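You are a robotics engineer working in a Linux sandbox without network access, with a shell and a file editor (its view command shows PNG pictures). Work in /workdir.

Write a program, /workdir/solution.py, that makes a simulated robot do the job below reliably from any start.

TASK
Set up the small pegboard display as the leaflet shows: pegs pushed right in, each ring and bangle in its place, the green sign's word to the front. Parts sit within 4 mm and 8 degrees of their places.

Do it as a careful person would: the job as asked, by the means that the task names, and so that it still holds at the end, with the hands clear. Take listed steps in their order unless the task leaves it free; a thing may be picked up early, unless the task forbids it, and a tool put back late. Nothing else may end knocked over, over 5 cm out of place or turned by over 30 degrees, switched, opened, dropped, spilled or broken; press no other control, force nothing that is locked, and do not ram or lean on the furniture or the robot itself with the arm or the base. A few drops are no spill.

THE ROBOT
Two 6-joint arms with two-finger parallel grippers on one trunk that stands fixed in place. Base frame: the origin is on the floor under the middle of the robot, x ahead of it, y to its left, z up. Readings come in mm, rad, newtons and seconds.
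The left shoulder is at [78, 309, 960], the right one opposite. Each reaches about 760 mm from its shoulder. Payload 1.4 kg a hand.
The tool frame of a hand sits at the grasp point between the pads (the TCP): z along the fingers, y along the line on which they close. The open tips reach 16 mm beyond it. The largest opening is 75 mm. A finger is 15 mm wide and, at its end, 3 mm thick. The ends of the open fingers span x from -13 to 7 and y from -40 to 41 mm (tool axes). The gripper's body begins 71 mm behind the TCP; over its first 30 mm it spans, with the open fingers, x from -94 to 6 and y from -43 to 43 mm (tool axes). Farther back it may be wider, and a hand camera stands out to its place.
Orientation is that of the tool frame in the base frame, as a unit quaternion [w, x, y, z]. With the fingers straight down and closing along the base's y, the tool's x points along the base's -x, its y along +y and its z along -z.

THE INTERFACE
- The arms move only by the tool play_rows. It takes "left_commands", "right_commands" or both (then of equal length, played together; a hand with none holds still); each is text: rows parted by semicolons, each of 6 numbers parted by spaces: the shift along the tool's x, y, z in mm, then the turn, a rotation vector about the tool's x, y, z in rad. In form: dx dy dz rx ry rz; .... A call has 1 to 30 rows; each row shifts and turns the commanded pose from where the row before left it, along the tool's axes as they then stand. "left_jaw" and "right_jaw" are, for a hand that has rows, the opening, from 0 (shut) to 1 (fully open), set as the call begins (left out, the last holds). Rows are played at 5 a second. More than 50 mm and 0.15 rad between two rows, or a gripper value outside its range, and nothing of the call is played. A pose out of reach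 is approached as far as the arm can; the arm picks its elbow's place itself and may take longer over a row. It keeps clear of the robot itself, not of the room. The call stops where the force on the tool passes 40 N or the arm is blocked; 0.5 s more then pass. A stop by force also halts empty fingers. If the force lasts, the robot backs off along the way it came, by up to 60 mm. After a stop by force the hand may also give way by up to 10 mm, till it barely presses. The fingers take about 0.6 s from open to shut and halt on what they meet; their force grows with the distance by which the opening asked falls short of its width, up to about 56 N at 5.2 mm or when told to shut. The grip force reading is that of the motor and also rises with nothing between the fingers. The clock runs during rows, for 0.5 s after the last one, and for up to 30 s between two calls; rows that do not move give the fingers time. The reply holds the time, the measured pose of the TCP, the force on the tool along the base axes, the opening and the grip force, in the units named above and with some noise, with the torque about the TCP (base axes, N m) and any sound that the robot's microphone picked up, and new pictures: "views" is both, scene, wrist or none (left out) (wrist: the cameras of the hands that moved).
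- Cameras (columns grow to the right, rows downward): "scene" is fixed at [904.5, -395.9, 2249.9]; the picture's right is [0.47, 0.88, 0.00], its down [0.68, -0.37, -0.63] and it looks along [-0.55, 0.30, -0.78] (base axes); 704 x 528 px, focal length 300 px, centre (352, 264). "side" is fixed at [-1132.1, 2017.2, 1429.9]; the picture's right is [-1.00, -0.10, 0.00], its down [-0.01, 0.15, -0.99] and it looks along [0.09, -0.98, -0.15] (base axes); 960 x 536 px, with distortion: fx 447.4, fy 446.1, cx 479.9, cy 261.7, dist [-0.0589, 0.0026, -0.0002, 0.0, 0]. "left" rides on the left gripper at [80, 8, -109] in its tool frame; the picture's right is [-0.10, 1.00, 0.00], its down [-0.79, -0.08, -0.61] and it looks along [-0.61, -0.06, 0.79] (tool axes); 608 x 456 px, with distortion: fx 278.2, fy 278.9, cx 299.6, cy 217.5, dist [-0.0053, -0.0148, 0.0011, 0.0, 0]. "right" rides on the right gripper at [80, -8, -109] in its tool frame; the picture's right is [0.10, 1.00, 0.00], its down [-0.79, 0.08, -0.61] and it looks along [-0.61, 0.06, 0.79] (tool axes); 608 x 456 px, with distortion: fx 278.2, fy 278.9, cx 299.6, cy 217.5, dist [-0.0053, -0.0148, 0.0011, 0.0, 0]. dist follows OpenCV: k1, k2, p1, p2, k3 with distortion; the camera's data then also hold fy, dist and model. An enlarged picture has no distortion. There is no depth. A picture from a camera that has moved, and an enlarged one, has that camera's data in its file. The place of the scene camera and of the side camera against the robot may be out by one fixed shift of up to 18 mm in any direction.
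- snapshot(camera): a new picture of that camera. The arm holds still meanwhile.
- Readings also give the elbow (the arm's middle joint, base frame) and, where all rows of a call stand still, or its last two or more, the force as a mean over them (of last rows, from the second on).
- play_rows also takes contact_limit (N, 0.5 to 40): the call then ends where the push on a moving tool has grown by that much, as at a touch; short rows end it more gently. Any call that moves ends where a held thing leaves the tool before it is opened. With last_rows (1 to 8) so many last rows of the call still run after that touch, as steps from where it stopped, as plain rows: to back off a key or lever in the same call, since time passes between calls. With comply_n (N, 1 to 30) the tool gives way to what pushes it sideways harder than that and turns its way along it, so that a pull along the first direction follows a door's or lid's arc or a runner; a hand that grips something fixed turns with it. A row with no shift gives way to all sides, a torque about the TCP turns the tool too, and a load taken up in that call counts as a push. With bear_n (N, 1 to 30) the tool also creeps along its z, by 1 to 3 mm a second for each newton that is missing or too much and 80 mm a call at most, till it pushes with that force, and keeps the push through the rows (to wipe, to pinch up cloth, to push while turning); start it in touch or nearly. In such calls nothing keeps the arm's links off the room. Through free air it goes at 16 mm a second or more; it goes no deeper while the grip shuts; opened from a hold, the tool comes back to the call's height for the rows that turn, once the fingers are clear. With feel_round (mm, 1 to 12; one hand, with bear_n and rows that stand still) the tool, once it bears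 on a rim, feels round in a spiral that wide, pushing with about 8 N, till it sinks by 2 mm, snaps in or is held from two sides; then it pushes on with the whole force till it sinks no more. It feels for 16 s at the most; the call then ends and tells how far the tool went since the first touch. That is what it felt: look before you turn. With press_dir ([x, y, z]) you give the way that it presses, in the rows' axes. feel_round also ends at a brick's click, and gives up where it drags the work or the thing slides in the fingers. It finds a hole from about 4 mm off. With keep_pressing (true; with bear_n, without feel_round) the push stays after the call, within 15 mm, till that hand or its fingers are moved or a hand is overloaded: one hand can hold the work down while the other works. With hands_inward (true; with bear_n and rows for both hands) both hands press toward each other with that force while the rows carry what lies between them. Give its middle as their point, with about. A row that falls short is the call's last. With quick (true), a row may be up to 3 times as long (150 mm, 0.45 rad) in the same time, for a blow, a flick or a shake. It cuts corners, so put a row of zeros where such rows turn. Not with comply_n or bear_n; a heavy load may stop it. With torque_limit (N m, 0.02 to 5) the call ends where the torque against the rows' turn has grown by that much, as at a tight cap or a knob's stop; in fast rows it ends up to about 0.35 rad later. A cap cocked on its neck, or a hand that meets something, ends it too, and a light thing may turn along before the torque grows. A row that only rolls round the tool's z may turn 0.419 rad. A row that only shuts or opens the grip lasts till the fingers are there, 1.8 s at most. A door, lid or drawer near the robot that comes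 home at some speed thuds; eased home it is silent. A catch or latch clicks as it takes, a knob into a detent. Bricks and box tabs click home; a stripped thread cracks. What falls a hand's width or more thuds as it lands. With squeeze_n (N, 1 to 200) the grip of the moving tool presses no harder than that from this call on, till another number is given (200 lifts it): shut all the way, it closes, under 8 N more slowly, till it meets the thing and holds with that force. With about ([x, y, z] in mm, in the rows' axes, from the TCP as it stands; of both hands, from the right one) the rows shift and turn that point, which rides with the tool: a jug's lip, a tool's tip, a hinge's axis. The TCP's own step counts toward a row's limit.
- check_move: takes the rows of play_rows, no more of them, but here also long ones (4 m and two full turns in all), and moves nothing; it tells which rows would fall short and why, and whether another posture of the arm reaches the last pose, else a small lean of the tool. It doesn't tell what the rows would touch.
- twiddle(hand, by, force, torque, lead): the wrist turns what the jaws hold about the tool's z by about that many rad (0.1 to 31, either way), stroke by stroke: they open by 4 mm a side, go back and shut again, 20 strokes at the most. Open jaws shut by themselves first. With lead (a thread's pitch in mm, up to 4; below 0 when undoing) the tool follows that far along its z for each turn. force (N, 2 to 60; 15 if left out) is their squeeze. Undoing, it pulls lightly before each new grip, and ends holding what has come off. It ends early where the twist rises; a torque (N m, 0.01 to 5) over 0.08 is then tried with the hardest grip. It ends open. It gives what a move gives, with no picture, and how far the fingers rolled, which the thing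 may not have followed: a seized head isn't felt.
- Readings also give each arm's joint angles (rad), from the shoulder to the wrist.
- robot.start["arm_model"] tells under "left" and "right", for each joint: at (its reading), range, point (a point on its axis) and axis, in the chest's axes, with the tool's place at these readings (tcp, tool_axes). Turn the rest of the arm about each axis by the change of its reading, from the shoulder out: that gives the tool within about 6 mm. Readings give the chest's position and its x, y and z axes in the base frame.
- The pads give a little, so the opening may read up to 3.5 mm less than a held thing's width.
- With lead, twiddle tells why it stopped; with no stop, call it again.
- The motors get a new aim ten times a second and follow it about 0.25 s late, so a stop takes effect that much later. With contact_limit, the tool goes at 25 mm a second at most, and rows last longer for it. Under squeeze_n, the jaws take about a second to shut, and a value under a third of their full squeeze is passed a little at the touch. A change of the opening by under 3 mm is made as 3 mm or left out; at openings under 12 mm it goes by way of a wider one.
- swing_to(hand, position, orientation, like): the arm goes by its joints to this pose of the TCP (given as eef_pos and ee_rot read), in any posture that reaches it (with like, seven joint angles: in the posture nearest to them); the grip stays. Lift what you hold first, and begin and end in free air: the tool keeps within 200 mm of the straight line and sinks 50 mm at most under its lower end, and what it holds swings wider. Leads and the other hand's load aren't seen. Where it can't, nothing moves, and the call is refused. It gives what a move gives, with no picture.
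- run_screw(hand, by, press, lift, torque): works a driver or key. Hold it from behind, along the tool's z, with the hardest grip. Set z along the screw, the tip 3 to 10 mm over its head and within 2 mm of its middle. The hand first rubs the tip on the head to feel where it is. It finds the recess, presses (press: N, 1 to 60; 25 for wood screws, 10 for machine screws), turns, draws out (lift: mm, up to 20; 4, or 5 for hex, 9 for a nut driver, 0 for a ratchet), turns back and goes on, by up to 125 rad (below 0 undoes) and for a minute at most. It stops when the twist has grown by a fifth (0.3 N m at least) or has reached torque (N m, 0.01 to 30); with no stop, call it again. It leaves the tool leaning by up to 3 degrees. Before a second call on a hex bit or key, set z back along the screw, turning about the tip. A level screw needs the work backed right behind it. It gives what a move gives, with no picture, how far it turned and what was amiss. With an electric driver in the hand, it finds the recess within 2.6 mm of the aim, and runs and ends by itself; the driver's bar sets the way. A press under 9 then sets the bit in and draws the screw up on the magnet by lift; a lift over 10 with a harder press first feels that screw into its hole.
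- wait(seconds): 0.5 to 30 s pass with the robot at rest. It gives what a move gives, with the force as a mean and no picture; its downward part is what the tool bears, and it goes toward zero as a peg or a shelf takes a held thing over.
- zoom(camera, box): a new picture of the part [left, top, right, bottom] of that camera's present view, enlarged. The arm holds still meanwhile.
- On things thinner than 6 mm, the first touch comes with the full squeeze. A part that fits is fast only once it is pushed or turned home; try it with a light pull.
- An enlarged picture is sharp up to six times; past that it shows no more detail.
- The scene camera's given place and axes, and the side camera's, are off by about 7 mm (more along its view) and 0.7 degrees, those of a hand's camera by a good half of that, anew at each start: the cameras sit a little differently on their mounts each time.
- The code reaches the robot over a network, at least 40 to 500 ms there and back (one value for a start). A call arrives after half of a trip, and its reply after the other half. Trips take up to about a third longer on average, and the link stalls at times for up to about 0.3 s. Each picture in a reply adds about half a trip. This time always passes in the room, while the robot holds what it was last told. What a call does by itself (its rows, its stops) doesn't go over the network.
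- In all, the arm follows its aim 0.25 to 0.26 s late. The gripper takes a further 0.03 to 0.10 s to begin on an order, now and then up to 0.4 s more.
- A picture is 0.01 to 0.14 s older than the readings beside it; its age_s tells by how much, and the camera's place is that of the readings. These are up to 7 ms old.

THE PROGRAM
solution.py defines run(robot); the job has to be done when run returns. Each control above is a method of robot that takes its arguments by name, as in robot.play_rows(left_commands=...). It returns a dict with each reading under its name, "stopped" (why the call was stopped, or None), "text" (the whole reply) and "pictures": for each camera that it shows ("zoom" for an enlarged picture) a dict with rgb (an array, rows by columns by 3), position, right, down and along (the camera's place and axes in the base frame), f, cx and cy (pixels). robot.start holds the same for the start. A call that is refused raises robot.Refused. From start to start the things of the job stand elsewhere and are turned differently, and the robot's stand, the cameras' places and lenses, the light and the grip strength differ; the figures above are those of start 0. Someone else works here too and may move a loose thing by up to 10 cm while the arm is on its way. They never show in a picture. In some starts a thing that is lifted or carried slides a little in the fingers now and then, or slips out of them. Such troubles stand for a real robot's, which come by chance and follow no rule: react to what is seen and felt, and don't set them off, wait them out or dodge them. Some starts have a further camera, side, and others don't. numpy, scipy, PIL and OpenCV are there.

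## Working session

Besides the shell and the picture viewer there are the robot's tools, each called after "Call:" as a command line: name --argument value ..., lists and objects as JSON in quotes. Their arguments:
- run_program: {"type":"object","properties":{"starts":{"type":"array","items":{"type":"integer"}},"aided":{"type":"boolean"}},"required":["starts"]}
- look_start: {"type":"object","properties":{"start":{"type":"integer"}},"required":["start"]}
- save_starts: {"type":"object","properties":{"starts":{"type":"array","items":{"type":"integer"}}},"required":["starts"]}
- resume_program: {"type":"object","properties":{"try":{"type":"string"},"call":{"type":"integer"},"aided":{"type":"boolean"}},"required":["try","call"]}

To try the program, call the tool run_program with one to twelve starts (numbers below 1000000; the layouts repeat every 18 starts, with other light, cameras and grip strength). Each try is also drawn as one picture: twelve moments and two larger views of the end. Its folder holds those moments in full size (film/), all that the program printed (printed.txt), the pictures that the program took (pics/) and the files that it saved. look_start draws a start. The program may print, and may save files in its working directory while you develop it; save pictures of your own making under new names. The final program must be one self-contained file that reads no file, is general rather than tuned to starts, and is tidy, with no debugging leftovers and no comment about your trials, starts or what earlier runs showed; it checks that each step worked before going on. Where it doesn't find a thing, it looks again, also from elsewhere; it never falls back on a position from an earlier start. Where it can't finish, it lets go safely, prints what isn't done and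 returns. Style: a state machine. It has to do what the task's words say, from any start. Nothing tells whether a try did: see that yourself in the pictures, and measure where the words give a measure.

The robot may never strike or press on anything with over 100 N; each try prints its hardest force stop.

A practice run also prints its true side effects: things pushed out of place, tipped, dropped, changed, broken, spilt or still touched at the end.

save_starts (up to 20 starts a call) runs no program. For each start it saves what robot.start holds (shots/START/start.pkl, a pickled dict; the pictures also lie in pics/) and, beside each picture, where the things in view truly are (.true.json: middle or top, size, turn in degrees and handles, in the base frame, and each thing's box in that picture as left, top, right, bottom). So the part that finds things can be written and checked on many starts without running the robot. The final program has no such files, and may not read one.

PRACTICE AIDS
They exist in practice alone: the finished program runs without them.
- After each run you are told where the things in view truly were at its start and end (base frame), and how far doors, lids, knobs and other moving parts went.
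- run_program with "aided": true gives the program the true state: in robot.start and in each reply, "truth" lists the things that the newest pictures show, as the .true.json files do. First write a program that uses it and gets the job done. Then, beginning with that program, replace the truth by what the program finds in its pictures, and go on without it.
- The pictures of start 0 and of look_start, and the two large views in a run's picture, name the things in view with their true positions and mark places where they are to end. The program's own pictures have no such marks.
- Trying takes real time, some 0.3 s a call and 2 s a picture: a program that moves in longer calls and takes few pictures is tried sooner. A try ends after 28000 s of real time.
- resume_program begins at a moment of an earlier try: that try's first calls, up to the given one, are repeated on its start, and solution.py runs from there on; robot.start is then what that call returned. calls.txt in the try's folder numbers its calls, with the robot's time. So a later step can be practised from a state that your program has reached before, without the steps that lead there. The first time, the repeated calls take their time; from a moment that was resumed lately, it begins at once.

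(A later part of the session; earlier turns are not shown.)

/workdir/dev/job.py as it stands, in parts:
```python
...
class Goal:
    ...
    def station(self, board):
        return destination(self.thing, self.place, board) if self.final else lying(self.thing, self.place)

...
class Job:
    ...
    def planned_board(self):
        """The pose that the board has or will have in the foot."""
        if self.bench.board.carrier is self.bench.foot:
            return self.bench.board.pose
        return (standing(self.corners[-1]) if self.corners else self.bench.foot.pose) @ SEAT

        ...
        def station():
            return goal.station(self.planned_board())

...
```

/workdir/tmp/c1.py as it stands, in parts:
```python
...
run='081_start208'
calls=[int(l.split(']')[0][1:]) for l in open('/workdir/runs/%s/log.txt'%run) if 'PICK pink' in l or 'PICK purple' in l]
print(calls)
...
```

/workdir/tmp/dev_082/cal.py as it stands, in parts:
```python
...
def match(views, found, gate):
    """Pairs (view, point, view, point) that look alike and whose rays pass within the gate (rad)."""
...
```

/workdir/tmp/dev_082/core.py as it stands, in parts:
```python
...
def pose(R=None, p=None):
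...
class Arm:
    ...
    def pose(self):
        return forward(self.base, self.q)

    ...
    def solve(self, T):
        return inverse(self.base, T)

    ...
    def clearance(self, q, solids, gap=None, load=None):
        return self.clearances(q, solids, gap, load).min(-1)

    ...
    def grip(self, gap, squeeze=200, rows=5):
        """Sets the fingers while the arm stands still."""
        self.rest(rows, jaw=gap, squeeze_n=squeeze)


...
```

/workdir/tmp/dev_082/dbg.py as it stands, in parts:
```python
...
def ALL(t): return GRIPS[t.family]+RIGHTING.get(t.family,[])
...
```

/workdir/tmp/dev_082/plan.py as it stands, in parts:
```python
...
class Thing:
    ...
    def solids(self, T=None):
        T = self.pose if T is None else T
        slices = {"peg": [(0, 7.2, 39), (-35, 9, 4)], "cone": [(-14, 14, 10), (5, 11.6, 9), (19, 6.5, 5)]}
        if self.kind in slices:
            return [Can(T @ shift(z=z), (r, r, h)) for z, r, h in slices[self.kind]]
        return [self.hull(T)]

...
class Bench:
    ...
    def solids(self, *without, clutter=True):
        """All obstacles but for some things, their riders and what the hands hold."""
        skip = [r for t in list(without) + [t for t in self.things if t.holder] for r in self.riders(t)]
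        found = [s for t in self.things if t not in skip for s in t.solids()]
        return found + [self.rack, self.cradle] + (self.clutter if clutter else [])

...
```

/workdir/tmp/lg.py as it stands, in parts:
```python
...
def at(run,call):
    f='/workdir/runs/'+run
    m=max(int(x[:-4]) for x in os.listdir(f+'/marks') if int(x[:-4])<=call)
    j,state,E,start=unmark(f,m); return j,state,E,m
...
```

```bash
cd /workdir && cat dev/act.py; cat tmp/ed.py
```

```text
from plan import *
#BEGIN


# ---------------------------------------------------------------- looking

# How freely a mounted thing may shift (mm) along and turn (degrees) about the display's axes.
PLAY = {"board": (3, 3, 1, 0.3, 1.5, 1), "peg": (4, 0.3, 0.3, 0.1, 1.2, 0.8), "shelf": (3, 0.7, 0.7, 0.5, 2, 1),
        "cone": (2, 2, 0.7, 2, 2, 0.1), "ring": (0.7, 0.7, 2.5, 4, 4, 0.1), "bangle": (4, 1, 0.7, 0.1, 3, 5),
        "sign": (0.7, 4, 1.5, 1.5, 2, 0.5)}
# The same for things that are held, in the tool's axes.
HELD_PLAY = {"peg": (1.2, 0.6, 1.2, 2.5, 5, 0.1), "bangle": (2, 0.8, 2, 4, 2.5, 1.5),
             "cone": (1.2, 0.6, 1.2, 0.6, 0.8, 0.6)}


class Lost(Trouble):
    """A thing is not where it was thought to be."""

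    def __init__(self, thing, text="the %s is not where it was"):
        super().__init__(text % thing.kind)
        self.thing = thing


def around(thing, margin):
    return apply(thing.pose, CORNERS * (thing.shape.half + margin))


def picture(arm, points=None):
    """A picture from the hand at rest, enlarged round some points if they are given."""
    arm.rest(2)
    if points is not None:
        wide = View(arm, arm.robot.start["pictures"][arm.name])
        pixels = np.clip(wide.project(points), 0, wide.size)
        half = np.clip(np.max(np.ptp(pixels, axis=0) / wide.size), 1 / 6, 1) * wide.size / 2
        middle = np.clip((pixels.min(0) + pixels.max(0)) / 2, half, wide.size - half)
        if half[0] < 0.42 * wide.size[0]:
            box = [int(v) for v in np.r_[middle - half, middle + half]]
            return View(arm, arm.robot.zoom(camera=arm.name, box=box)["pictures"]["zoom"])
    return View(arm, arm.robot.snapshot(camera=arm.name)["pictures"][arm.name])


def looseness(bench, thing, viewer, reach):
    """How freely a thing may shift (mm) and turn (degrees) along and about the axes of a frame, and that frame."""
    if thing.holder:
        play = HELD_PLAY.get(thing.family, (2, 0.8, 2, 1.5, 2.5, 1.5))
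        return play if thing.holder is viewer else (2, 2, 2, 1.5, 1.5, 1.5), thing.holder.pose @ shift(z=8)
    if thing.carrier is None:
        return resting_play(thing.kind, thing.pose, reach)
    pivot = apply(thing.pose, {"board": (0, 0, -105), "peg": (0, 0, 28)}.get(thing.family, (0, 0, 0)))
    scale = max(reach / 9, 1) ** np.array([1, 1, 0, 0, 0, 1]) if thing is bench.board else 1
    return np.multiply(PLAY[thing.family], scale), pose(bench.foot.pose[:3, :3], pivot)


def sight(bench, thing, views, reach=6.0):
    """Refits a thing where it is thought to be; tells whether the pictures bear it out, or None if it is hidden."""
    ringed = thing.kind == "cone" and len(bench.riders(thing)) > 1
    T, screens = thing.pose, bench.screens(*bench.riders(thing) if ringed else [thing], size=0)
    play, frame = looseness(bench, thing, views[0].arm, reach)

    def variants(best):
        """Other poses to start from.

        A held thing may have swivelled or slid between the pads, long things also fit fairly well when slid along,
        a cone may stand on the rim of its recess, and holes are found only from close by."""
        S, slips, poor = best.pose, [], best.merit < (0.55 if ringed else 0.88 if thing.kind == "shelf" else 0.7)
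        if thing.holder and (thing.kind == "peg" or poor):
            slips = [turn("y", a) for a in (-16, -8, 8, 16)]
            if poor:
                slips += [turn("y", a) for a in (-32, -24, 24, 32)] + [shift(-6), shift(6), shift(z=6), shift(z=12)]
                slips += [turn("x", a) for a in (-4, 4) if thing.kind == "peg"]
            slips = [frame @ slip @ inv(frame) @ T for slip in slips]
        if thing.kind == "peg":
            return slips + [S @ shift(z=z) for z in (-5, 5)]
        if thing.kind == "cone" and thing.carrier is bench.shelf:
            return [T @ shift(z=-22) @ turn(axis, a) @ shift(z=24) for axis in "xy" for a in (-9, 9)]
        if thing.carrier is bench.foot:
            ticks = 7 * np.arange(-(reach // 7), reach // 7 + 1)
            return [T @ shift(x, y) for x in ticks for y in ticks]
        slides = (-30, -20, -10, 10, 20, 30) if thing.carrier is None else (-6, 6) * (thing.kind == "sign")
        return slips + [S @ shift(y=y) for y in slides if thing.shape.half[1] > 60]

    # Between the fingers the glossy cone shows hardly any colour, and its outline may fade away.
    glossy = thing.kind == "cone" and thing.holder
    colour = None if ringed or glossy else thing.colour
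    found = careful_fit(RINGED if ringed else thing.shape, colour, T, views, play, reach, screens, frame, variants)
    away = np.linalg.norm(found.pose[:3, 3] - T[:3, 3])
    if found.seen < 24:
        return None
    if found.merit < 0.48 + np.clip(0.03 * (away - 3), 0, 0.2):
        return None if glossy else False
    if thing.kind == "cone" and thing.carrier is bench.shelf and not ringed and found.support < 0.15:
        return False
    if thing.holder is views[0].arm and thing.kind != "peg":
        # A part that is half hidden is measured worse than it was in free air.
        thing.seen = max(thing.seen, found.seen)
        if found.seen < 0.8 * thing.seen and away < 4:
            return True
    if thing.carrier is bench.foot:
        bench.foot.put(standing(spot_of(found.pose @ inv(SEAT))))
    thing.put(found.pose, thing.carrier)
    return True


def track(bench, thing, views, reach=6.0):
    """Sights a thing, and widens the search as long as the pictures speak against it."""
    shows = sight(bench, thing, views, reach)
    if shows is False and reach < (20 if thing.shape.half.max() > 100 else 12):
        return track(bench, thing, views, reach + min(reach, 8) + 2)
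    return shows


def relocate(bench, thing, views, area):
    """Searches an area of the bench for a thing that has been moved or has fallen; tells whether it was found."""
    others = [t.pose[:3, 3] for t in bench.things if t is not thing and t.kind == thing.kind]
    screens, best, T = bench.screens(*bench.riders(thing)), 0.55, None
    for way in range(len(KINDS[thing.kind][2])):
        for found in find(thing.kind, views, area, len(others) + 1, screens, way=way):
            if all(np.linalg.norm(found.pose[:3, 3] - p) > 15 for p in others):
                fits = [refine(thing.kind, found.pose, [view], screens, 3.0) for view in views]
                support = sum(f.support * f.seen for f in fits) / (sum(f.seen for f in fits) + 15)
                if support > best:
                    best, T = support, found.pose
    if T is None:
        return False
    if thing.kind == "sign":
        T = faced(T, views, screens)
    if thing.carrier is bench.foot:
        T = max(T @ thing.likes(), key=lambda S: S[:3, 0] @ thing.pose[:3, 0])
        bench.foot.put(standing(spot_of(T @ inv(SEAT))))
    thing.put(T, bench.foot if thing.carrier is bench.foot else None)
    return True


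def vantage(arm, point, direction, distance, solids, screens):
    """A posture from which the hand's camera sees a point from about a direction and a distance."""
    random, n, direction = np.random.default_rng(2), 4000, unit(np.array(direction, float))
    back = unit(direction + random.normal(0, 0.3, (n, 3)))
    away = distance * random.uniform(0.8, 1.4, n)
    across = unit(np.cross(back, random.normal(0, 1, (n, 3))))
    cameras = np.tile(np.eye(4), (n, 1, 1))
    cameras[:, :3] = np.stack([across, np.cross(-back, across), -back, point + away[:, None] * back], -1)
    q = arm.solve(cameras @ turn("x", -20) @ inv(arm.mount))
    cost = np.sum((back - direction) ** 2, 1) * 8 + np.log(away / distance) ** 2 * 6 + 0.1 * np.abs(q[:, 5])
    order = np.array([k for k in np.argsort(cost) if arm.room(q[k]) > 0.08][:300], int)
    if len(order):
        order = order[(arm.clearance(q[order], solids) > 24) & (arm.apart(q[order]) > 40)]
    for k in order:
        if not hidden(cameras[k, :3, 3], point[None], screens)[0]:
            return q[k]
    return None


# ---------------------------------------------------------------- handling

FRICTION = 0.42
WEIGHTS = {"foot": 7.5, "board": 5.7, "shelf": 0.65, "sign": 0.9, "bangle": 0.2}


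def holds(arm, grip):
    return grip.width - 4.5 < arm.gap < grip.width + 3


def attach(bench, thing, T, arm, grip):
    """Notes that an arm has taken a thing which lay at T; the pads have centred it."""
    local = inv(arm.pose) @ T
    local[1, 3] -= apply(local, grip.pose[:3, 3])[1]
    thing.put(arm.pose @ turn("x", grip.cant) @ local, arm)
    thing.grip, thing.seen, thing.failures = grip, 0, 0
    thing.tried[arm, grip] += 1
    bear(bench, thing)


def bear(bench, thing):
    """Has the arm allow for the bulk and the weight of what it holds."""
    arm = thing.holder
    arm.load = np.vstack([rider.balls(inv(arm.pose) @ rider.pose) for rider in bench.riders(thing)])
    arm.forces = {"weight": (thing.local[:3, 3], WEIGHTS.get(thing.family, 0.1) * UP)}


def unload(arm):
    arm.load, arm.forces = np.zeros((0, 4)), {}


def move(arm, goal, step=15.0, **options):
    """Moves straight to a pose; a stop on the way is a trouble."""
    if not arm.line(goal, step, **options) or arm.short_of(goal):
        raise Trouble("the %s arm was held up" % arm.name)


def yield_to(arm, goal, step=4.0):
    """Aims at a pose without leading the joints, so that what the hand touches can guide it."""
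    if not arm.send(arm.spaced([arm.aim(arm.to_read(arm.solve(goal)))], step)):
        raise Trouble("the %s arm was stopped" % arm.name)


def close_in(arm, goal, back, tolerance=1.2):
    """Brings the fingers exactly to a pose, from a direction; if they land on something, they back off and aim anew."""
    for again, limit in ((False, 3.5), (True, 6.0)):
        if again:
            move(arm, moved(arm.pose, 9 * back), 10.0)
            arm.settle(moved(goal, 11 * back), (0, 0, 10), 1.5, 25.0)
        move(arm, moved(goal, 3 * back), 10.0)
        if arm.settle(goal, (0, 0, 10), tolerance, 25.0) < limit:
            return
    raise Trouble("the fingers of the %s hand do not get to their place" % arm.name)


def tilted(thing, place, vertex, shift_by, about_x, about_y):
    """The tool pose with the held thing near its place, tilted about one of its vertices."""
    tilt = turn("x", about_x) @ turn("y", about_y)
    return place @ pose(p=np.add(vertex, shift_by)) @ tilt @ pose(p=-vertex) @ inv(thing.local)


def seat_board(arm, board, place):
    """Puts one corner of the tilted board into the slot, against its corner, and then rights the board."""
    vertex = np.array([-9, 130 * arm.sign, -117.5])
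    tip, weight = apply(board.local, vertex), arm.forces["weight"]

    def at(x, y, depth, about_x, about_y):
        return tilted(board, place, vertex, (x, y * arm.sign, 28 - depth), -about_x * arm.sign, -about_y)

    move(arm, at(4, -5, -8, 3, 10))
    arm.settle(at(4, -5, -8, 3, 10), tip, 1.5, 100)
    move(arm, at(4, -5, 8, 3, 10), 3.0, learn=0)
    arm.forces["press"] = (tip, place[:3, :3] @ [-1.5, 1.5 * arm.sign, -1.5])
    for step in ((8, 3, 10), (9, 3, 7), (11, 3, 4), (13, 3, 2), (14, 3, 0),
                 (15, 2, 0), (17, 1, 0), (22, 0, 0), (30, 0, 0)):
        yield_to(arm, at(0, 0, *step))
    arm.forces = {"weight": weight}
    yield_to(arm, at(0, 0, 40, 0, 0))
    arm.forces = {"press": (np.zeros(3), -12 * UP)}
    arm.rest()


def rock_down(arm, board, place):
    """Holds a board that binds right over its slot and rocks it, so that it goes down."""
    home, arm.forces = place @ inv(board.local), {"press": (np.zeros(3), -2 * UP)}
    arm.rest()
    wiggle(arm, np.zeros(3), moved(home, (arm.pose - home)[2, 3] * UP), moved(home, -2 * UP), place[:3, :2].T, 4.0)
    arm.rest(2)


def seat_sign(arm, sign, place):
    """Lays the front lip of the tilted sign against the board's face and then rights the sign."""
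    side = np.sign(inv(sign.local)[1, 3] - 100 * inv(sign.local)[1, 2] + 1e-6)
    vertex = np.array([-9.8, 70 * side, -22.3])
    tip = apply(sign.local, vertex)

    def at(x, depth, about_x, about_y):
        return tilted(sign, place, vertex, (x, 0, 14 - depth), -about_x * side, -about_y)

    move(arm, at(-5, -4, 2, 13))
    arm.settle(at(-5, -4, 2, 13), tip, 0.8, 70)
    for step in ((-5, 5.5, 2, 13), (3.5, 6, 2, 13), (3.5, 6.5, 2, 7), (3, 7.5, 2, 2), (3, 8, 2, 0), (2, 9, 1, 0),
                 (1.5, 11, 0, 0), (0.8, 13, 0, 0)):
        move(arm, at(*step), 3.0, learn=0)


def give(bench, peg):
    """How far the board may lean back at the height of a peg before it stands firm."""
    return 2.0 + 0.03 * (peg.pose[2, 3] - bench.foot.pose[2, 3])


def sunk(peg, view, place):
    """How deep a peg is in its hole, told by how much of its thin end shows against the board."""
    near, z = unit(apply(inv(peg.pose), view.eye) * [1, 1, 0]), np.arange(23.5, 38.6, 0.5)
    lines = [apply(peg.pose, 4.9 * near + z[:, None] * UP), apply(peg.pose, 7 * near + (z[:, None] - 22) * UP),
             apply(place, circle(21.5 * UP, *np.eye(3)[:2], 15.0, len(z))[0])]
    end, body, board = tint(view.sample(view.blurred(0.5), np.array(lines))) * [0.3, 1, 1]
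    showing = np.linalg.norm(end - np.median(board, 0), axis=1) - np.linalg.norm(end - np.median(body, 0), axis=1)
    return 38.8 - z[np.cumsum(np.r_[0, showing[:-1]]).argmax()]


def wiggle(arm, point, start, end, across, sway, phase=0.0, rows=28):
    """Goes from one pose to another while the wrist sways a point of the tool to all sides in the plane of two axes."""
    n = np.arange(1, rows + 1)
    heading, size = phase + np.pi * n / rows, sway * np.sin(np.pi * n / 3.5)
    path = arm.solve(np.array([moved(end, max(0, 1 - 1.4 * k / rows) * (start - end)[:3, 3]) for k in n]))
    levers = across @ jacobian(arm.base, arm.q, apply(arm.pose, point))[:3, 3:5]
    path[:, 3:5] += np.c_[np.cos(heading), np.sin(heading)] * size[:, None] @ np.linalg.pinv(levers, 0.15).T
    commands = arm.lead(path)[0][1::2]
    if not arm.send(np.vstack([arm.spaced(commands[:1], 30.0), commands[1:]])):
        raise Trouble("the %s arm was stopped" % arm.name)


def seat_peg(bench, arm, peg, place):
    """Rubs the peg's tip lightly on the hole and works it in; after a miss it backs off and aims anew.

    place() gives the peg's present place. Positions are those of the tip, from the mouth of the hole."""
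    def at(position):
        return place() @ pose(p=position - 17.3 * UP) @ inv(peg.local)

    def tip():
        return apply(peg.local, (0, 0, 38.8))

    def look():
        view = picture(arm, apply(peg.pose, CORNERS * [60, 60, 42] + [0, 0, 10]))
        if not holds(arm, peg.grip):
            raise Lost(peg)
        if not track(bench, bench.board, [view]):
            raise Lost(bench.board)
        sight(bench, peg, [view], 4.0)
        return view, apply(inv(place()) @ arm.pose, tip()) - 21.5 * UP

    # One camera tells the distance along its line of sight least well; a touch shows where the face seems to be.
    face, drift = -0.9, np.zeros(3)
    for attempt in range(7):
        move(arm, at(-5 * UP), 6.0, learn=0)
        ray = 21.5 * UP - apply(inv(place()), look()[0].eye)
        mouth = face * ray / ray[2]
        arm.settle(at(mouth - 1.5 * UP), tip(), 0.7, 20.0, tries=7)
        start, reached, stalls = mouth - drift, 0.0, 0
        arm.forces["press"] = (tip(), 1.0 * place()[:3, 2])
        while stalls < (3 if reached else 1):
            end = start + UP * (min(6.5, 17.5 - reached) if reached else give(bench, peg) / 2)
            sway, phase = 3.3 + 0.3 * attempt + stalls, 0.9 * (attempt + stalls)
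            wiggle(arm, tip(), at(start), at(end), place()[:3, :2].T, sway, phase)
            view, start = look()
            depth = sunk(peg, view, place())
            if min(depth, start[2] + 1.5) > 12:
                return
            entered = depth > 2.9 or (min(depth, start[2]) > 1.1 and np.hypot(*start[:2]) < 1.6)
            stalls, reached = (0, depth) if entered and depth > reached + 1 else (stalls + 1, reached)
        del arm.forces["press"]
        move(arm, moved(arm.pose, -(reached + 4) * place()[:3, 2]), 3.0, learn=0)
        if not reached:
            face = (face + np.clip(start[2], -2.5, 1.5)) / 2
            drift = np.clip(0.5 * drift + 0.3 * (start - mouth), -2, 2) * [1, 1, 0]
    raise Trouble("a peg does not find its hole")


def press_peg(bench, arm, peg, place, extra):
    """Pushes a peg right in with the tips of the shut fingers, which sway so that it does not bind."""
    axis, R, tip = place[:3, 2], arm.pose[:3, :3], np.array([5.0, 0, 16])
    home = pose(R, apply(place, (0, 0, -39)) - 1.5 * UP - R @ tip)
    clear = moved(home, (min((inv(place) @ peg.pose)[2, 3], 0) - 3.5) * axis)
    move(arm, moved(clear, -7 * axis))
    arm.grip(0, rows=4)
    arm.settle(clear, tip, 1.0, 10.0)
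    wiggle(arm, tip, clear, moved(home, (0.75 * give(bench, peg) + extra) * axis), place[:3, :2].T, 1.5, rows=21)


def shove(arm, start, by):
    """Pushes slowly with the tips of the shut fingers from a pose on, and draws them back."""
    close_in(arm, start, -start[:3, 2], 0.8)
    for goal in (moved(start, by), moved(start, UP)):
        move(arm, goal, 1.5, learn=0)


def lower(arm, thing, place, heights=(4.0, 0.0), push=0.0):
    """Brings the held thing down to its place, centring it at each of some heights, and pushes it on (N)."""
    goal, middle, weights = place @ inv(thing.local), thing.local[:3, 3], np.diag([1, 1, 0.6])
    move(arm, moved(goal, (heights[0] + 2) * UP), 6.0)
    for height in heights:
        limit, tries = (2.5 + 0.1 * height, 10) if height > 0 else (4.0, 3)
        if all(arm.settle(moved(goal, height * UP), middle, 0.8, 30.0, weights, tries) > limit for _ in range(2)):
            raise Trouble("the %s does not come down to its place" % thing.kind)
    if push:
        arm.forces["press"] = (middle, -push * UP)
        arm.rest(3)


def drag(arm, foot, grip, way):
    """Slides the pinched foot along a way of spots. The arm bears part of its weight and makes up for the friction."""
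    soles, ahead, aim = CORNERS[::2] * [50, 135, 17], np.zeros(3), spot_of(foot.pose)
    local = inv(arm.pose) @ foot.pose
    lift = 3.0 if abs(grip.pose[1, 3]) > 60 else 5.0
    shares = np.maximum(WEIGHTS["foot"] - lift * (1 + soles[:, 1] * grip.pose[1, 3] / 135 ** 2), 0) / 4
    for spot in list(way[4:-2:4]) + [way[-1]] * 3:
        headings = unit(apply(standing(spot), soles) - apply(foot.pose, soles))
        arm.forces = dict(enumerate(zip(apply(local, soles), FRICTION * shares[:, None] * headings)))
        arm.forces["weight"] = (np.array([0, 0, 12.0]), lift * UP)
        path = arm.solve(standing(sweep(aim, spot + ahead)[1:]) @ inv(local))
        if arm.room(path).min() < -0.02 or not arm.follow(path, 6.0, learn=0):
            return
        aim = spot + ahead
        foot.put(standing(spot_of(arm.pose @ local)))
        lag = spot_gap(spot_of(foot.pose), spot)
        if not holds(arm, grip) or np.any(np.abs(lag) > [35, 35, 14]):
            return
        if np.all(spot == way[-1]) and np.all(np.abs(lag) < [3, 4, 1.2]):
            return
        ahead = np.clip(ahead + 0.8 * lag, [-20, -20, -10], [20, 20, 10])
def sub(f,*pairs):
    p='/workdir/dev/'+f; s=open(p).read()
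    for a,b in zip(pairs[::2],pairs[1::2]):
        assert s.count(a)==1,(s.count(a),a)
        s=s.replace(a,b)
    open(p,'w').write(s)
def cut(f,a,b,new):
    p='/workdir/dev/'+f; s=open(p).read(); i=s.index(a); j=s.index(b,i+1) if b else len(s)
    open(p,'w').write(s[:i]+new+s[j:])
```

```bash
cd /workdir && for d in runs/07[5-9]* runs/08*; do n=$(grep -c "ring" $d/printed.txt 2>/dev/null); t=$(grep -i "ring" $d/printed.txt | grep -v "^\[" | head -4 | cut -c1-70 | tr '\n' '|'); s=${d##*start}; echo "$d L$((s%18)) $t"; done | head -80; cat tmp/t220.py; sed -n 1,60p tmp/dry.py
```

```text
runs/075_start139 L13 
runs/076_start139 L13 
runs/077_start143 L17 pick: the ring is not where it was|
runs/077_start144 L0 
runs/077_start145 L1 
runs/077_start146 L2 
runs/077_start147 L3 
runs/077_start148 L4 
runs/077_start149 L5 pick: the ring is not where it was|
runs/077_start150 L6 
runs/078_start10 L10 
runs/079_start151 L7 
runs/079_start152 L8 
runs/079_start153 L9 
runs/079_start154 L10 not done: the ring is not in its place|not done: the ring is not in its place|
runs/079_start155 L11 
runs/079_start156 L12 pick: the ring is not where it was|
runs/079_start157 L13 
runs/079_start161 L17 
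runs/080_start158 L14 
runs/080_start159 L15 
runs/080_start160 L16 
runs/080_start170 L8 
runs/080_start172 L10 place: the ring does not come down to its place|
runs/080_start174 L12 
runs/080_start179 L17 
runs/080_start190 L10 
runs/081_start199 L1 
runs/081_start200 L2 
runs/081_start201 L3 
runs/081_start202 L4 place: the ring does not come down to its place|not done: the ring is not in its place|
runs/081_start203 L5 
runs/081_start208 L10 not done: the ring is not in its place|not done: the ring is not in its place|
runs/081_start210 L12 
runs/081_start226 L10 
runs/082_start204 L6 
runs/082_start205 L7 
runs/082_start206 L8 pick: the ring is not where it was|
runs/082_start207 L9 
runs/082_start209 L11 
runs/082_start211 L13 
runs/082_start212 L14 
runs/082_start214 L16 
runs/082_start215 L17 
runs/082_start216 L0 
runs/082_start220 L4 place: the ring does not come down to its place|
from lg import *
np.set_printoptions(precision=1,suppress=True,linewidth=220)
run=sys.argv[1]; c0,c1=int(sys.argv[2]),int(sys.argv[3])
for e,j in replay(run,c0,c1):
    kw=e['kw']; side='left' if 'left_commands' in kw or kw.get('hand')=='left' else 'right' if 'right_commands' in kw or kw.get('hand')=='right' else None
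    if side is None: continue
    a=next(x for x in j.arms if x.name==side); r=e['r']; b=j.bench; B=b.board.pose
    th=j.step.thing
    names=[];sol=[]
    for t in b.things:
        if t.holder: continue
        for s in t.solids(): names.append(t.kind); sol.append(s)
    c,rad=arm_balls(a.base,a.q,hand_balls(a.gap)); D=np.array([s.distance(c)-rad for s in sol]); o=[]
    for k in np.argsort(D.min(1))[:3]:
        n=D[k].argmin(); o.append('%s%s %.1f ball%s'%(names[k],apply(inv(B),sol[k].pose[:3,3])[1:].round(),D[k,n],apply(inv(a.pose),c[n]).round()))
    print(e['n'],kw.get(side+'_commands','').count(';')+1,apply(inv(B),(a.pose@th.local)[:3,3] if th.holder else a.pose[:3,3]),'F',np.array(r[side+'_force']),'q2 %.2f'%a.q[2],'; '.join(o))
"dry run: ideal fake robot, perfect perception"
from ow import *
import job,act,core,traceback
from job import *
def send(s,commands,**o):
    COUNT[0]+=1
    commands=np.clip(commands,LOW+.004,HIGH-.004)
    s.rows(commands); q=commands[-1]; before=s.read
    r=q-s.bias-s.effort(q)/STIFFNESS; d=r-s.read; s.read=s.read+np.sign(d)*np.maximum(np.abs(d)-BAND,0)
    s.way=np.clip(s.way+(s.read-before)/.003,-1,1)
    if 'jaw' in o: s.gap=o['jaw']
    return True
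COUNT=[0,0]
Arm.send=send
def sync(s): s.bias*=0; s.synchronous=True; s.command=forward(s.stand,s.aim(s.read))
Arm.synchronise=sync
class Pic:
    def corrected(s,by): return s
def pic(arm,points=None): COUNT[1]+=1; return Pic()
for m in(job,act): m.picture=pic; m.sight=m.track=lambda *a,**k:True
def holds(arm,grip): arm.gap=grip.width; return True
job.holds=act.holds=holds
job.seat_peg=lambda bench,arm,peg,place: move(arm,place()@shift(z=-3)@inv(peg.local))
_un=job.unload
def unl(a): J.last=a.q[2]; _un(a)
job.unload=unl
_lc=Transfer.least_cost
def lc(s):
    c=_lc(s); J.me.log.append('{%.1f}'%c); return c
Transfer.least_cost=lc
class J(Job):
    def sink_board(s,*a): pass
    def search(s): return s.resume()
    def __init__(s,L):
        b,A,_=world(L%18); arms=iter(A); job.Arm=lambda r,n:next(arms); Job.__init__(s,None); job.Arm=Arm
        J.me=s; s.L=L; s.bench=b; s.steps=leaflet(b); s.log=[]; s.rnd=np.random.default_rng(L)
        for a in A: a.base=shift(*s.rnd.normal(0,4,3)*(L>17))@a.base
        for a in s.arms: a.read=a.to_read(parked(a)); a.command=forward(a.stand,a.read)
    def enter(s,state):
        t=time.time()
        try: n=getattr(s,state.name.lower())()
        except Trouble as e:
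            s.log.append('TROUBLE %s %s: %s @%s'%(state.name,s.step and s.step.thing.kind,e,[f.name for f in traceback.extract_tb(e.__traceback__)][1:])); pickle.dump((s.__dict__,state),open('dry%d.pkl'%s.L,'wb'))
            if s.step is None: return None
            th=s.step.thing
            s.trouble=e
            if s.troubles[s.step]<(8 if s.aside is not None else 3): return State.RECOVER
            if s.aside is not None or state in(State.PREPARE,State.SLIDE): return None
            for a in s.arms: unload(a); s.exits[a]=[]; a.read=a.to_read(parked(a)); a.command=forward(a.stand,a.read)
            th.put(s.step.place,s.step.host); s.step.done=True; return State.CHOOSE
        th=s.step.thing if s.step else None; r=s.rnd.uniform(-1,1,6)
        if state in(State.PICK,State.HAND_OVER) and th.holder:
            k={'bangle':(2,.6,2,2.5,2.5,1),'peg':(1,.3,1,2,4,0)}.get(th.family,(1.5,.3,1.5,1,2,1))*r
            th.local=pose(rot(np.radians(k[3:])),k[:3])@th.local
        if state is State.PLACE and th.kind=='board' and s.goal.final: s.bench.foot.put(s.bench.foot.pose@shift(-8+5*r[0],(6+5*r[1])*side_of(s.bench.foot.pose))@turn("z",(1.2+1.5*r[2])*side_of(s.bench.foot.pose)))
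        if state is State.SLIDE: s.bench.foot.put(s.bench.foot.pose@shift(3*r[0],3*r[1])@turn('z',r[2]))
        if state is State.PLACE and s.goal.final and th.kind in('ring','cone','sign','board'): s.log.append('q%.1f'%s.last)
        if state is State.PICK and th.holder: s.log.append('| %s%s:%s%d'%('~' if s.aside is not None else '',th.kind,th.holder.name[0],(GRIPS[th.family]+RIGHTING.get(th.family,[])).index(th.grip)))
        if state is State.HAND_OVER: s.log.append('>')
        if state is State.SLIDE: s.log.append('slide%s'%spot_of(s.bench.foot.pose).round().tolist())grep: runs/078_start10/printed.txt: No such file or directory
```

```bash
cd /workdir && cat dev/dbg.py; cat tmp/lg.py; cat tmp/c6.py; grep -n "ring" runs/082_start220/log.txt | head -40 | cut -c1-200
```

```text
"development only: logs, marks and resumes"
import os; os.environ["OMP_NUM_THREADS"]=os.environ["OPENBLAS_NUM_THREADS"]="1"
import sys,os,time,pickle,traceback,json,glob; sys.path.insert(0,'/workdir/tmp')
import core,see,find,plan,act,job
from job import *
from rec import Rec
cv2.setNumThreads(1)
G=type('G',(),dict(E=None,robot=None,job=None,t0=time.time(),pic=0,stop=None,fits=[]))
SAVE_SIGHTS=True
NAME={'foot':'display foot','board':'small pegboard','shelf':'ring shelf','peg':'display peg','cone':'ring cone','ring':'wide band ring','bangle':'resin bangle','sign':'header sign'}
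def _lost(s,thing,text='the %s is not where it was'): Trouble.__init__(s,text%getattr(thing,'kind','?')); s.thing=thing
Lost.__init__=_lost
def P(*a):
    with open('log.txt','a') as f: print('[%d]'%G.robot.n,*a,file=f)
def truth_of(thing,T=None):
    T=thing.pose if T is None else T
    c=[t for t in (G.robot.truth or []) if t['name']==NAME[thing.family] and 'centre' in t]
    if not c or G.E is None: return None
    p=apply(G.E,T[:3,3]); t=min(c,key=lambda t:np.linalg.norm(p-t['centre']))
    return t,p-t['centre']
def align(bench):
    src=[];dst=[]; G.E=np.eye(4)
    f=truth_of(bench.foot)
    if f is None: G.E=None; return
    G.E=pose(p=-f[1])
    for it in range(3):
        src=[];dst=[]
        for th in bench.things:
            r=truth_of(th)
            if r is not None and np.linalg.norm(r[1])<(16,6,3)[it] and th.kind!='board': src.append(th.pose[:3,3]); dst.append(r[0]['centre'])
        if len(src)<3: return
        src=np.array(src);dst=np.array(dst); a=src-src.mean(0); b=dst-dst.mean(0)
        R=turn('z',np.degrees(np.arctan2((a[:,0]*b[:,1]-a[:,1]*b[:,0]).sum(),(a[:,:2]*b[:,:2]).sum())))
        G.E=pose(p=dst.mean(0)*[1,1,0])@R@pose(p=-src.mean(0)*[1,1,0])
    P('aligned',len(src),np.abs(apply(G.E,src)-dst).max(0))
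_fit=see.careful_fit
def fit_(*a,**k):
    f=_fit(*a,**k); G.fits=G.fits[-8:]+[(f,a[:8])]; return f
act.careful_fit=fit_
_sight=act.sight
def sight_(bench,thing,views,*a,**k):
    T0=thing.pose; G.fits=[]; ok=_sight(bench,thing,views,*a,**k); f,args=min(G.fits,key=lambda x:np.abs(x[0].pose-thing.pose).sum()); r=truth_of(thing,f.pose); v=views[-1]
    fr=thing.holder.pose if thing.holder else np.eye(4)
    d=fr[:3,:3].T@(f.pose[:3,3]-T0[:3,3]); w=np.degrees(fr[:3,:3].T@log(f.pose[:3,:3]@T0[:3,:3].T))
    P('  sight',thing.kind,'held' if thing.holder else '','' if ok else 'FAILED','sup %.2f/%.2f n %d'%(f.support,f.edges,f.seen),'d',d.round(1),w.round(1),'' if r is None else 'err %s'%r[1].round(1))
    if not hasattr(v,'im'): v.im=v.rgb[...,::-1].copy(); v.no=G.robot.n
    p,px,n,b=outline(args[0],f.pose,v,args[6] if len(args)>6 else ())
    for u in px: cv2.circle(v.im,(int(u[0]*8),int(u[1]*8)),8,(0,0,255) if thing.holder else (0,255,0),-1,cv2.LINE_AA,3)
    cv2.imwrite('s%04d.jpg'%v.no,v.im)
    if SAVE_SIGHTS:
        import copy,types
        w=copy.copy(v); w.arm=types.SimpleNamespace(grey=v.arm.grey,name=v.arm.name); w.blurs={}; del w.im
        w.rgb=cv2.imencode('.png',v.rgb,[cv2.IMWRITE_PNG_COMPRESSION,1])[1]; w.open=cv2.imencode('.png',v.open)[1]
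        os.makedirs('sights',exist_ok=True)
        pickle.dump(dict(view=w,kind=thing.kind,args=args[:3]+(None,)+args[4:],pose=f.pose,held=bool(thing.holder),truth=r and r[0],E=G.E),open('sights/%d_%s.pkl'%(v.no,thing.kind),'wb'))
    return ok
act.sight=job.sight=sight_
_sunk=act.sunk
def sunk_(peg,view,place):
    r=_sunk(peg,view,place); P('  sunk %.1f'%r,apply(inv(place),apply(peg.pose,(0,0,38.8)))-[0,0,21.5],'tilt',np.degrees(inv(place)[:2,:3]@peg.pose[:3,2]).round(1)); return r
act.sunk=sunk_
_settle=Arm.settle
def settle_(s,*a,**k):
    n=G.robot.n; r=_settle(s,*a,**k); P('  settle %.2f in %d'%(r,G.robot.n-n)); return r
Arm.settle=settle_
_take=Arm.take
def take_(s,r):
    x=[l for l in r['text'].split('\n') if l.strip() and not l.startswith(('clock','left_','right_','chest','head','truth')) and 'joints allow' not in l and 'stops so far' not in l]
    if r['stopped'] or x: P('  !',s.name,r['stopped'],' '.join(x)[:300])
    return _take(s,r)
Arm.take=take_
_grip=Arm.grip
def grip_(s,gap,*a,**k):
    _grip(s,gap,*a,**k)
    if gap==0: P('  grip',s.name,s.gap)
Arm.grip=grip_
def ALL(t): return GRIPS[t.family]+RIGHTING.get(t.family,[])
def statics(j): return (j.bench.clutter+[a.postures for a in j.arms]) if j.bench else []
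def mark(j,state):
    if j.bench is None: return
    st=statics(j)
    if not os.path.exists('static.pkl'): pickle.dump((st,G.robot.start),open('static.pkl','wb'))
    class Pk(pickle.Pickler):
        def persistent_id(s,o):
            if o is G.robot: return 'robot'
            for k,x in enumerate(st):
                if o is x: return k
    for a in j.arms: a.reply=None
    os.makedirs('marks',exist_ok=True)
    f='marks/%d.pkl'%G.robot.n
    if not os.path.exists(f): Pk(open(f,'wb')).dump((j,state,G.E))
def unmark(folder,call,robot=None):
    st,start=pickle.load(open(folder+'/static.pkl','rb'))
    class U(pickle.Unpickler):
        def persistent_load(s,o): return robot if o=='robot' else st[o]
    j,state,E=U(open('%s/marks/%d.pkl'%(folder,call),'rb')).load()
    same=lambda t,g:next((h for h in ALL(t) if g is not None and np.allclose(h.pose,g.pose) and h.places==g.places),g)
    for t in j.bench.things: t.shape=KINDS[t.kind][0]; t.grip=same(t,t.grip); t.visited=getattr(t,'visited',[]); t.missed=getattr(t,'missed',[]); t.failures=getattr(t,'failures',0)
    if j.meeting and j.step and j.meeting[1]: j.meeting[1]=same(j.step.thing,j.meeting[1])
    j.visits=getattr(j,'visits',Counter()); j.untidy=getattr(j,'untidy',[])
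    for s in j.steps: s.pushes=getattr(s,'pushes',0); s.early=getattr(s,'early',False); s.rests=getattr(s,'rests',0)
    return j,state,E,start
_enter=Job.enter
def enter_(j,state):
    mark(j,state); t=time.process_time()
    if G.stop and G.stop(j,state): return None
    P(state.name,j.step.thing.kind if j.step else '','%.0fs'%(time.time()-G.t0))
    n=_enter(j,state)
    if n is State.RECOVER: P('  TROUBLE',j.trouble,[f.name for f in traceback.extract_tb(j.trouble.__traceback__)][1:]); j.trouble.__traceback__=None
    if state is State.SURVEY and j.bench: align(j.bench); P('foot',spot_of(j.bench.foot.pose))
    th=j.step.thing if j.step else None
    if state is State.INSPECT: P('  inspect',' '.join('%s %.1f/%.0f'%(s.thing.kind,*s.misfit()) for s in j.steps if s.placed))
    if state is State.PICK and th.holder: P('  by',th.holder.name,ALL(th).index(th.grip))
    if state is State.CHECK: P('  misfit %.1f mm %.1f deg'%j.step.misfit(),(inv(j.step.host.pose)@th.pose-j.step.local)[:3,3])
    if state is State.SLIDE: P('  foot',spot_of(j.bench.foot.pose),'goal',j.course[-1])
    return n
Job.enter=enter_
def begin(robot,stop=None):
    G.robot=Rec(robot); G.stop=stop; G.job=Job(G.robot)
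    try: G.job.run()
    finally: G.robot.save()
def resume(robot,folder,call,stop=None,before=None):
    G.robot=Rec(robot); G.stop=stop
    G.job,state,G.E,G.robot.start=unmark('/workdir/runs/'+folder,call,G.robot); G.robot.n=call
    if before: state=before(G.job) or state
    try: G.job.run(state)
    finally: G.robot.save()
"offline access to a run: job state at a mark and arm poses at calls"
import sys; sys.path.insert(0,'/workdir/dev')
from dbg import *
import os
def at(run,call):
    f='/workdir/runs/'+run
    m=max(int(x[:-4]) for x in os.listdir(f+'/marks') if int(x[:-4])<=call)
    j,state,E,start=unmark(f,m); return j,state,E,m
def replay(run,c0,c1):
    j,state,E,m=at(run,c0)
    for e in pickle.load(open('/workdir/runs/%s/log.pkl'%run,'rb')):
        if m<e['n']<=c1:
            if 'left_eef_pos' in e['r']:
                for a in j.arms: a.update(e['r'])
            if e['n']>=c0: yield e,j

def sighting(path):
    d=pickle.load(open(path,'rb')); v=d['view']; v.rgb=cv2.imdecode(v.rgb,1); v.open=v.free(); return d
def views_of(run):
    f='/workdir/runs/'+run; log=pickle.load(open(f+'/log.pkl','rb')); pics=sorted(glob.glob(f+'/pics/*.json'),key=lambda p:int(os.path.basename(p).split('_')[0]))
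    shots=[e for e in log if e['name'] in('zoom','snapshot')]; out={}
    for e,p in zip(shots,pics[-len(shots):]):
        for e2,j in replay(run,e['n']-1,e['n']): pass
        d=json.load(open(p)); d['rgb']=cv2.imread(p[:-4]+'png')[...,::-1]
        out[e['n']]=View(next(a for a in j.arms if a.name==e['kw']['camera']),d),j
    return out
import re,glob,numpy as np
rows=[]
for f in sorted(glob.glob('/workdir/runs/08[0-2]_*/log.txt')+glob.glob('/workdir/runs/07[5-9]_*/log.txt')):
    st=None;first=False
    for l in open(f):
        m=re.match(r'\[(\d+)\] ([A-Z_]+) (\w*)',l)
        if m: st=(m[2],m[3]); first=True; continue
        if st and st[0]=='CHECK' and st[1] in('cone','ring') and 'sight cone' in l and first:
            m=re.search(r'sup (\S+)/(\S+) n (\d+) d \[(.*?)\] \[(.*?)\]',l); d=np.array(m[4].split(),float); w=np.array(m[5].split(),float)
            rows.append((st[1],f.split('/')[3],l.split(']')[0][1:],float(m[1]),int(m[3]),d[2],np.hypot(*w[:2]))); first=False
for k in('cone','ring'):
    r=[x for x in rows if x[0]==k]; a=np.array([x[5:] for x in r]); print(k,len(r),'dz pct',np.percentile(a[:,0],[5,25,50,75,90,95]).round(1),'tilt',np.percentile(a[:,1],[25,50,75,90,95]).round(1))
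    for x in r:
        if x[6]>3 or x[5]>1.3: print('  ',x[1:6],round(x[6],1))
400:[839] PICK ring 1761s
401:[844]   sight ring   sup 1.00/1.00 n 171 d [ 1.1  0.7 -1. ] [-0.2  0.   0.3] 
402:[847]   sight ring   sup 0.91/0.93 n 169 d [ 0.1 -0.3 -0.8] [-0.2 -0.3 -0.1] 
406:[851] CARRY ring 1777s
407:[853]   sight ring held  sup 0.89/0.86 n 117 d [ 3.9  0.4 -3.2] [ 0.1  0.  -0. ] 
408:[853] PLACE ring 1779s
412:[856]   sight ring held  sup 0.82/0.87 n 115 d [ 0.9 -0.1 -1.3] [ 0.9 -0.   0.7] 
415:[859]   sight ring held FAILED sup 0.76/0.76 n 17 d [-0.1  0.3  0. ] [-0.  -0.2 -0. ] 
419:[886] CHECK ring 1831s
423:[890]   sight ring   sup 0.90/0.93 n 104 d [ 0.2 -0.   0.1] [-4.   4.6 -0. ] 
427:[893]   sight ring   sup 0.93/0.96 n 103 d [-0.2  0.3 -0.3] [ 2.  -0.6 -0. ] 
429:[893] CHOOSE ring 1845s
430:[893] PICK ring 1849s
431:[897]   sight ring   sup 1.00/1.00 n 136 d [ 2.  -0.3 -0.4] [-0.4 -0.3  0.1] 
432:[900]   sight ring   sup 0.95/0.95 n 132 d [-0.1  0.3  0. ] [-0.4 -0.6 -0.5] 
436:[906] CARRY ring 1868s
437:[908]   sight ring held  sup 0.96/0.99 n 74 d [-0.8  0.5  0.6] [-0.2 -0.3  0.1] 
438:[908] PLACE ring 1874s
439:[911]   sight ring held  sup 0.96/0.96 n 72 d [ 0.8 -0.3 -1.1] [ 0.4  0.1 -0.2] 
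440:[914]   sight ring held  sup 0.94/0.96 n 72 d [-0.   0.1 -0. ] [ 0. -0. -0.] 
442:[918]   sight ring held  sup 0.93/0.94 n 72 d [-0. -0.  0.] [-0. -0.  0.] 
445:[929]   sight ring   sup 0.98/0.98 n 136 d [0.1 0.7 0.9] [ 0.3 -0.   0. ] 
446:[929] CHOOSE ring 1895s
447:[929] PICK ring 1903s
448:[934]   sight ring   sup 0.61/0.84 n 163 d [-0.3  0.5 -1. ] [-0.1  0.2  0.1] 
449:[937]   sight ring   sup 0.91/0.93 n 162 d [-0.8 -1.4 -0.9] [-0.1  0.3  0.2] 
455:[955] CARRY ring 1928s
456:[957]   sight ring held  sup 0.88/0.95 n 111 d [ 0.2  0.6 -0.1] [0.4 0.1 0.2] 
457:[957] PLACE ring 1930s
461:[960]   sight ring held  sup 0.92/0.96 n 109 d [ 0.6  0.1 -0.8] [-0.5  0.8 -0.3] 
464:[963]   sight ring held  sup 0.60/0.86 n 57 d [-0.2 -0.   0.4] [ 0.  -1.2  0. ] 
468:[977]   TROUBLE the ring does not come down to its place ['place', 'lower']
469:[977] RECOVER ring 1956s
471:[980] CARRY ring 1963s
472:[982]   sight ring held  sup 0.83/0.99 n 111 d [-0.6 -0.   0.8] [ 0.6 -0.8  0.4] 
473:[982] PLACE ring 1965s
478:[985]   sight ring held  sup 0.91/0.97 n 110 d [ 0.6  0.1 -0.7] [-0.2  0.8 -0.1] 
481:[988]   sight ring held  sup 0.56/0.83 n 48 d [ 0.2  0.  -0.2] [ 0.3 -0.8  0.1] 
485:[992]   sight ring held  sup 0.62/0.87 n 60 d [ 0.2  0.1 -0.2] [ 0.3 -0.5  0.2] 
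489:[1028] CHECK ring 2019s
```

```bash
cd /workdir/tmp && export OMP_NUM_THREADS=1 OPENBLAS_NUM_THREADS=1 && cat > t300.py <<'EOF'
from lg import *
import re
np.set_printoptions(precision=1,suppress=True,linewidth=220)
for run in sys.argv[1:]:
    calls=[int(m[1]) for l in open('/workdir/runs/%s/log.txt'%run) for m in [re.match(r'\[(\d+)\] PLACE ring',l)] if m]
    out=[]
    for c in calls:
        j,state,E,m=at(run,c)
        if not j.goal or not j.goal.final: continue
        th=j.step.thing; a=th.holder
        if a is None: continue
        st=j.goal.station(j.planned_board()); tool=st.poses[j.like]@inv(th.local)
        stops=st.stops(tool); q=a.solve(stops)
        free=a.clearance(q,j.bench.solids(th),th.grip.opening,np.zeros((0,4)))
        cl=a.clearance(q,j.bench.solids(th),th.grip.width,np.zeros((0,4)))
        d=j.bench.board.pose[:3,:3].T@tool[:3,2]
        out.append('%s%s g%d %s free %s shut %s head %.0f q2 %.1f'%('E' if j.step.early else '',c,ALL(th).index(th.grip),a.name[0],free,cl[[0,3]],np.degrees(np.arctan2(d[1],d[0])),q[0,2]))
    print(run,'L%d'%(int(run.split('start')[1])%18),' | '.join(out))
EOF
python t300.py $(cd ../runs; ls -d 077_start148 080* 081* 082* | grep -v 213) 2>&1 | cut -c1-330
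```

```text
Traceback (most recent call last):
  File "/workdir/tmp/t300.py", line 17, in <module>
    out.append('%s%s g%d %s free %s shut %s head %.0f q2 %.1f'%('E' if j.step.early else '',c,ALL(th).index(th.grip),a.name[0],free,cl[[0,3]],np.degrees(np.arctan2(d[1],d[0])),q[0,2]))
                                                                                              ~~~~~~~~~~~~~^^^^^^^^^
ValueError: <plan.Grip object at 0x7f3590238c20> is not in list
```

```bash
cd /workdir/tmp && export OMP_NUM_THREADS=1 OPENBLAS_NUM_THREADS=1 && sed -i 's/ALL(th).index(th.grip),a.name/ALL(th).index(th.grip) if th.grip in ALL(th) else -1,a.name/' t300.py && python t300.py $(cd ../runs; ls -d 077_start148 080* 081* 082* | grep -v 213) 2>&1 | cut -c1-330
```

```text
077_start148 L4 945 g-1 l free [ 2.5 17.1  4.6  4.2 23.8] shut [-2.5  2.6] head 9 q2 1.3 | 1033 g0 l free [ 2.3 16.5  2.3  3.2 21.3] shut [-2.8  0.7] head -0 q2 1.0
080_start158 L14 888 g0 l free [ 2.8 16.8  3.7  3.4 24.8] shut [-2.2  2. ] head 14 q2 1.4 | 975 g0 l free [ 2.6 17.2  3.8  4.8 21.7] shut [-2.5  1.7] head 4 q2 1.1
080_start159 L15 845 g0 r free [ 2.  17.4  6.   6.6  9.9] shut [-3.1  3.4] head -28 q2 1.1 | 929 g0 l free [ 1.9 17.2  6.4  7.3 13.6] shut [-3.2  3. ] head 18 q2 1.2
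080_start160 L16 916 g0 l free [ 1.7 10.2  6.6  6.7 16.7] shut [-3.4  6.4] head 28 q2 1.6 | 1015 g0 l free [ 1.9 17.7  7.4  8.1 11.6] shut [-3.2  4.7] head 22 q2 1.3
080_start170 L8 917 g0 l free [ 2.6 15.7  3.2  2.7 24.6] shut [-2.5  1.1] head 14 q2 1.7 | 994 g0 l free [ 2.5 17.   4.9  6.  17.4] shut [-2.6  2. ] head 9 q2 1.3
080_start172 L10 
080_start174 L12 1107 g0 l free [ 2.4 14.5  4.5  4.5 19. ] shut [-2.7  3. ] head 23 q2 1.5 | 1189 g0 l free [ 2.4 16.   3.2  4.3 17.8] shut [-2.7  0.5] head 9 q2 1.3
080_start179 L17 E707 g8 r free [ 3.4 18.6 14.6 14.8 14.6] shut [-3.2 11.1] head 21 q2 1.6 | E846 g10 r free [ 3.7 18.3 18.1 15.3 18.1] shut [-3.  11.5] head 19 q2 1.4
080_start190 L10 E1312 g8 r free [ 3.5 21.1 30.  14.6 30. ] shut [-3. 11.] head 72 q2 1.8 | E1415 g8 r free [ 3.5 21.8 18.1 15.8 18.1] shut [-3.1 12.3] head 42 q2 1.9
081_start199 L1 812 g0 l free [ 2.2  8.1  7.1  4.5 15.6] shut [-2.9  4.5] head 28 q2 1.8 | 853 g0 r free [ 1.9  7.5  4.   4.7 13.5] shut [-3.2  3.4] head -29 q2 1.1
081_start200 L2 791 g0 r free [ 2.5 15.3  1.8  2.5  1.4] shut [-2.4 -0.7] head -43 q2 1.4 | 866 g0 l free [ 2.  17.   3.2  4.  23.1] shut [-3.1  1.5] head 0 q2 1.3
081_start201 L3 997 g0 l free [ 2.3 13.8  5.5  5.4 19.1] shut [-2.7  3.8] head 24 q2 1.4 | 1086 g0 l free [ 2.2 17.2  6.2  7.3 16.8] shut [-2.9  3.2] head 13 q2 1.2
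081_start202 L4 839 g0 r free [ 2.3 17.3  6.1  6.6  8.4] shut [-2.8  3.4] head -32 q2 1.1 | 927 g3 l free [ 2.2 11.9  4.5  3.5  9.8] shut [-3.   0.7] head 17 q2 1.2 | 970 g3 l free [ 2.1 11.   2.5  3.4 13.3] shut [-3.  -1.2] head 13 q2 1.3
081_start203 L5 903 g0 l free [ 2.3 13.1  4.8  5.3 18.8] shut [-2.8  3.9] head 24 q2 1.4 | 1000 g0 l free [ 2.2 17.   6.4  7.5 18.4] shut [-2.9  3.7] head 14 q2 1.2
081_start208 L10 
081_start210 L12 1099 g0 l free [ 2.  17.   5.5  5.5 24.2] shut [-3.   3.9] head 18 q2 1.6 | 1181 g0 l free [ 2.1 16.7  5.9  6.9 16.8] shut [-2.9  2.9] head 14 q2 1.3
081_start226 L10 E1109 g8 l free [ 3.7 22.5 30.  15.9 30. ] shut [-2.9 12.4] head 13 q2 1.3 | E1344 g8 r free [ 3.5 22.4 24.5 15.8 24.5] shut [-3.1 12.3] head 75 q2 1.8
082_start204 L6 858 g2 l free [ 1.9  7.7  2.3  2.2 12.1] shut [-3.2  0.9] head 29 q2 1.8 | 905 g0 r free [ 1.8  7.6  5.4  5.1 14.4] shut [-3.2  4. ] head -28 q2 1.3
082_start205 L7 879 g0 r free [ 2.  16.8  4.6  5.   6.7] shut [-3.1  1.8] head -33 q2 1.4 | 925 g1 r free [1.9 1.5 5.6 1.1 9.3] shut [-3.2  1.1] head -33 q2 1.7
082_start206 L8 871 g2 l free [ 2.  10.6  1.3  2.6 13.4] shut [-3.1  0.5] head 27 q2 1.4 | 965 g0 l free [ 2.2 17.3  5.7  6.8 16.3] shut [-2.6  2.7] head 14 q2 1.3
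082_start207 L9 799 g0 r free [ 2.2 18.6  7.   8.1  9.9] shut [-2.9  5. ] head -30 q2 1.4 | 923 g0 l free [ 2.2 18.3  8.2  9.  14.4] shut [-2.9  4.9] head 18 q2 1.2
082_start209 L11 812 g0 r free [ 1.9 17.2  5.5  6.2  9.3] shut [-3.2  2.9] head -28 q2 1.3 | 896 g0 l free [ 2.2 17.4  8.4  9.  14.3] shut [-2.9  5. ] head 18 q2 1.4
082_start211 L13 882 g0 l free [ 1.9 15.5  5.3  5.8 20.3] shut [-3.2  4.1] head 23 q2 1.6 | 957 g0 l free [ 2.  17.2  5.3  6.4 17.5] shut [-3.1  2.5] head 13 q2 1.4
082_start212 L14 925 g0 l free [ 2.1 15.8  2.4  3.4 25.3] shut [-3.  2.] head 15 q2 1.5 | 1007 g0 l free [ 2.1 16.9  3.2  4.2 21.1] shut [-3.   1.1] head 4 q2 1.2
082_start214 L16 1031 g0 l free [ 1.9 16.7  4.3  4.1 23.5] shut [-3.2  2.5] head 19 q2 1.4 | 1120 g0 l free [ 1.8 16.6  4.2  5.3 19.8] shut [-3.3  2. ] head 9 q2 1.1
082_start215 L17 E785 g10 r free [ 3.5 22.1 30.  15.5 30. ] shut [-3.2 12. ] head 17 q2 1.8 | 883 g0 r free [ 1.9 17.2  4.3  4.8  4.3] shut [-3.2  1.7] head -43 q2 1.0
082_start216 L0 959 g0 l free [ 2.1 17.8  6.   6.8 24.3] shut [-3.1  5.5] head 19 q2 1.6 | 1052 g0 l free [ 2.2 16.6  4.5  5.6 18.5] shut [-2.8  1.9] head 9 q2 1.4
082_start220 L4 853 g0 r free [ 2.1 18.   5.6  6.6  8.5] shut [-3.   3.5] head -33 q2 1.0 | 957 g2 l free [ 2.3 10.   2.4  3.  11.9] shut [-1.7 -1.8] head 13 q2 1.3 | 982 g2 l free [ 1.6  9.4  2.3  2.9 10.4] shut [-1.7 -1.9] head 13 q2 1.3
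```

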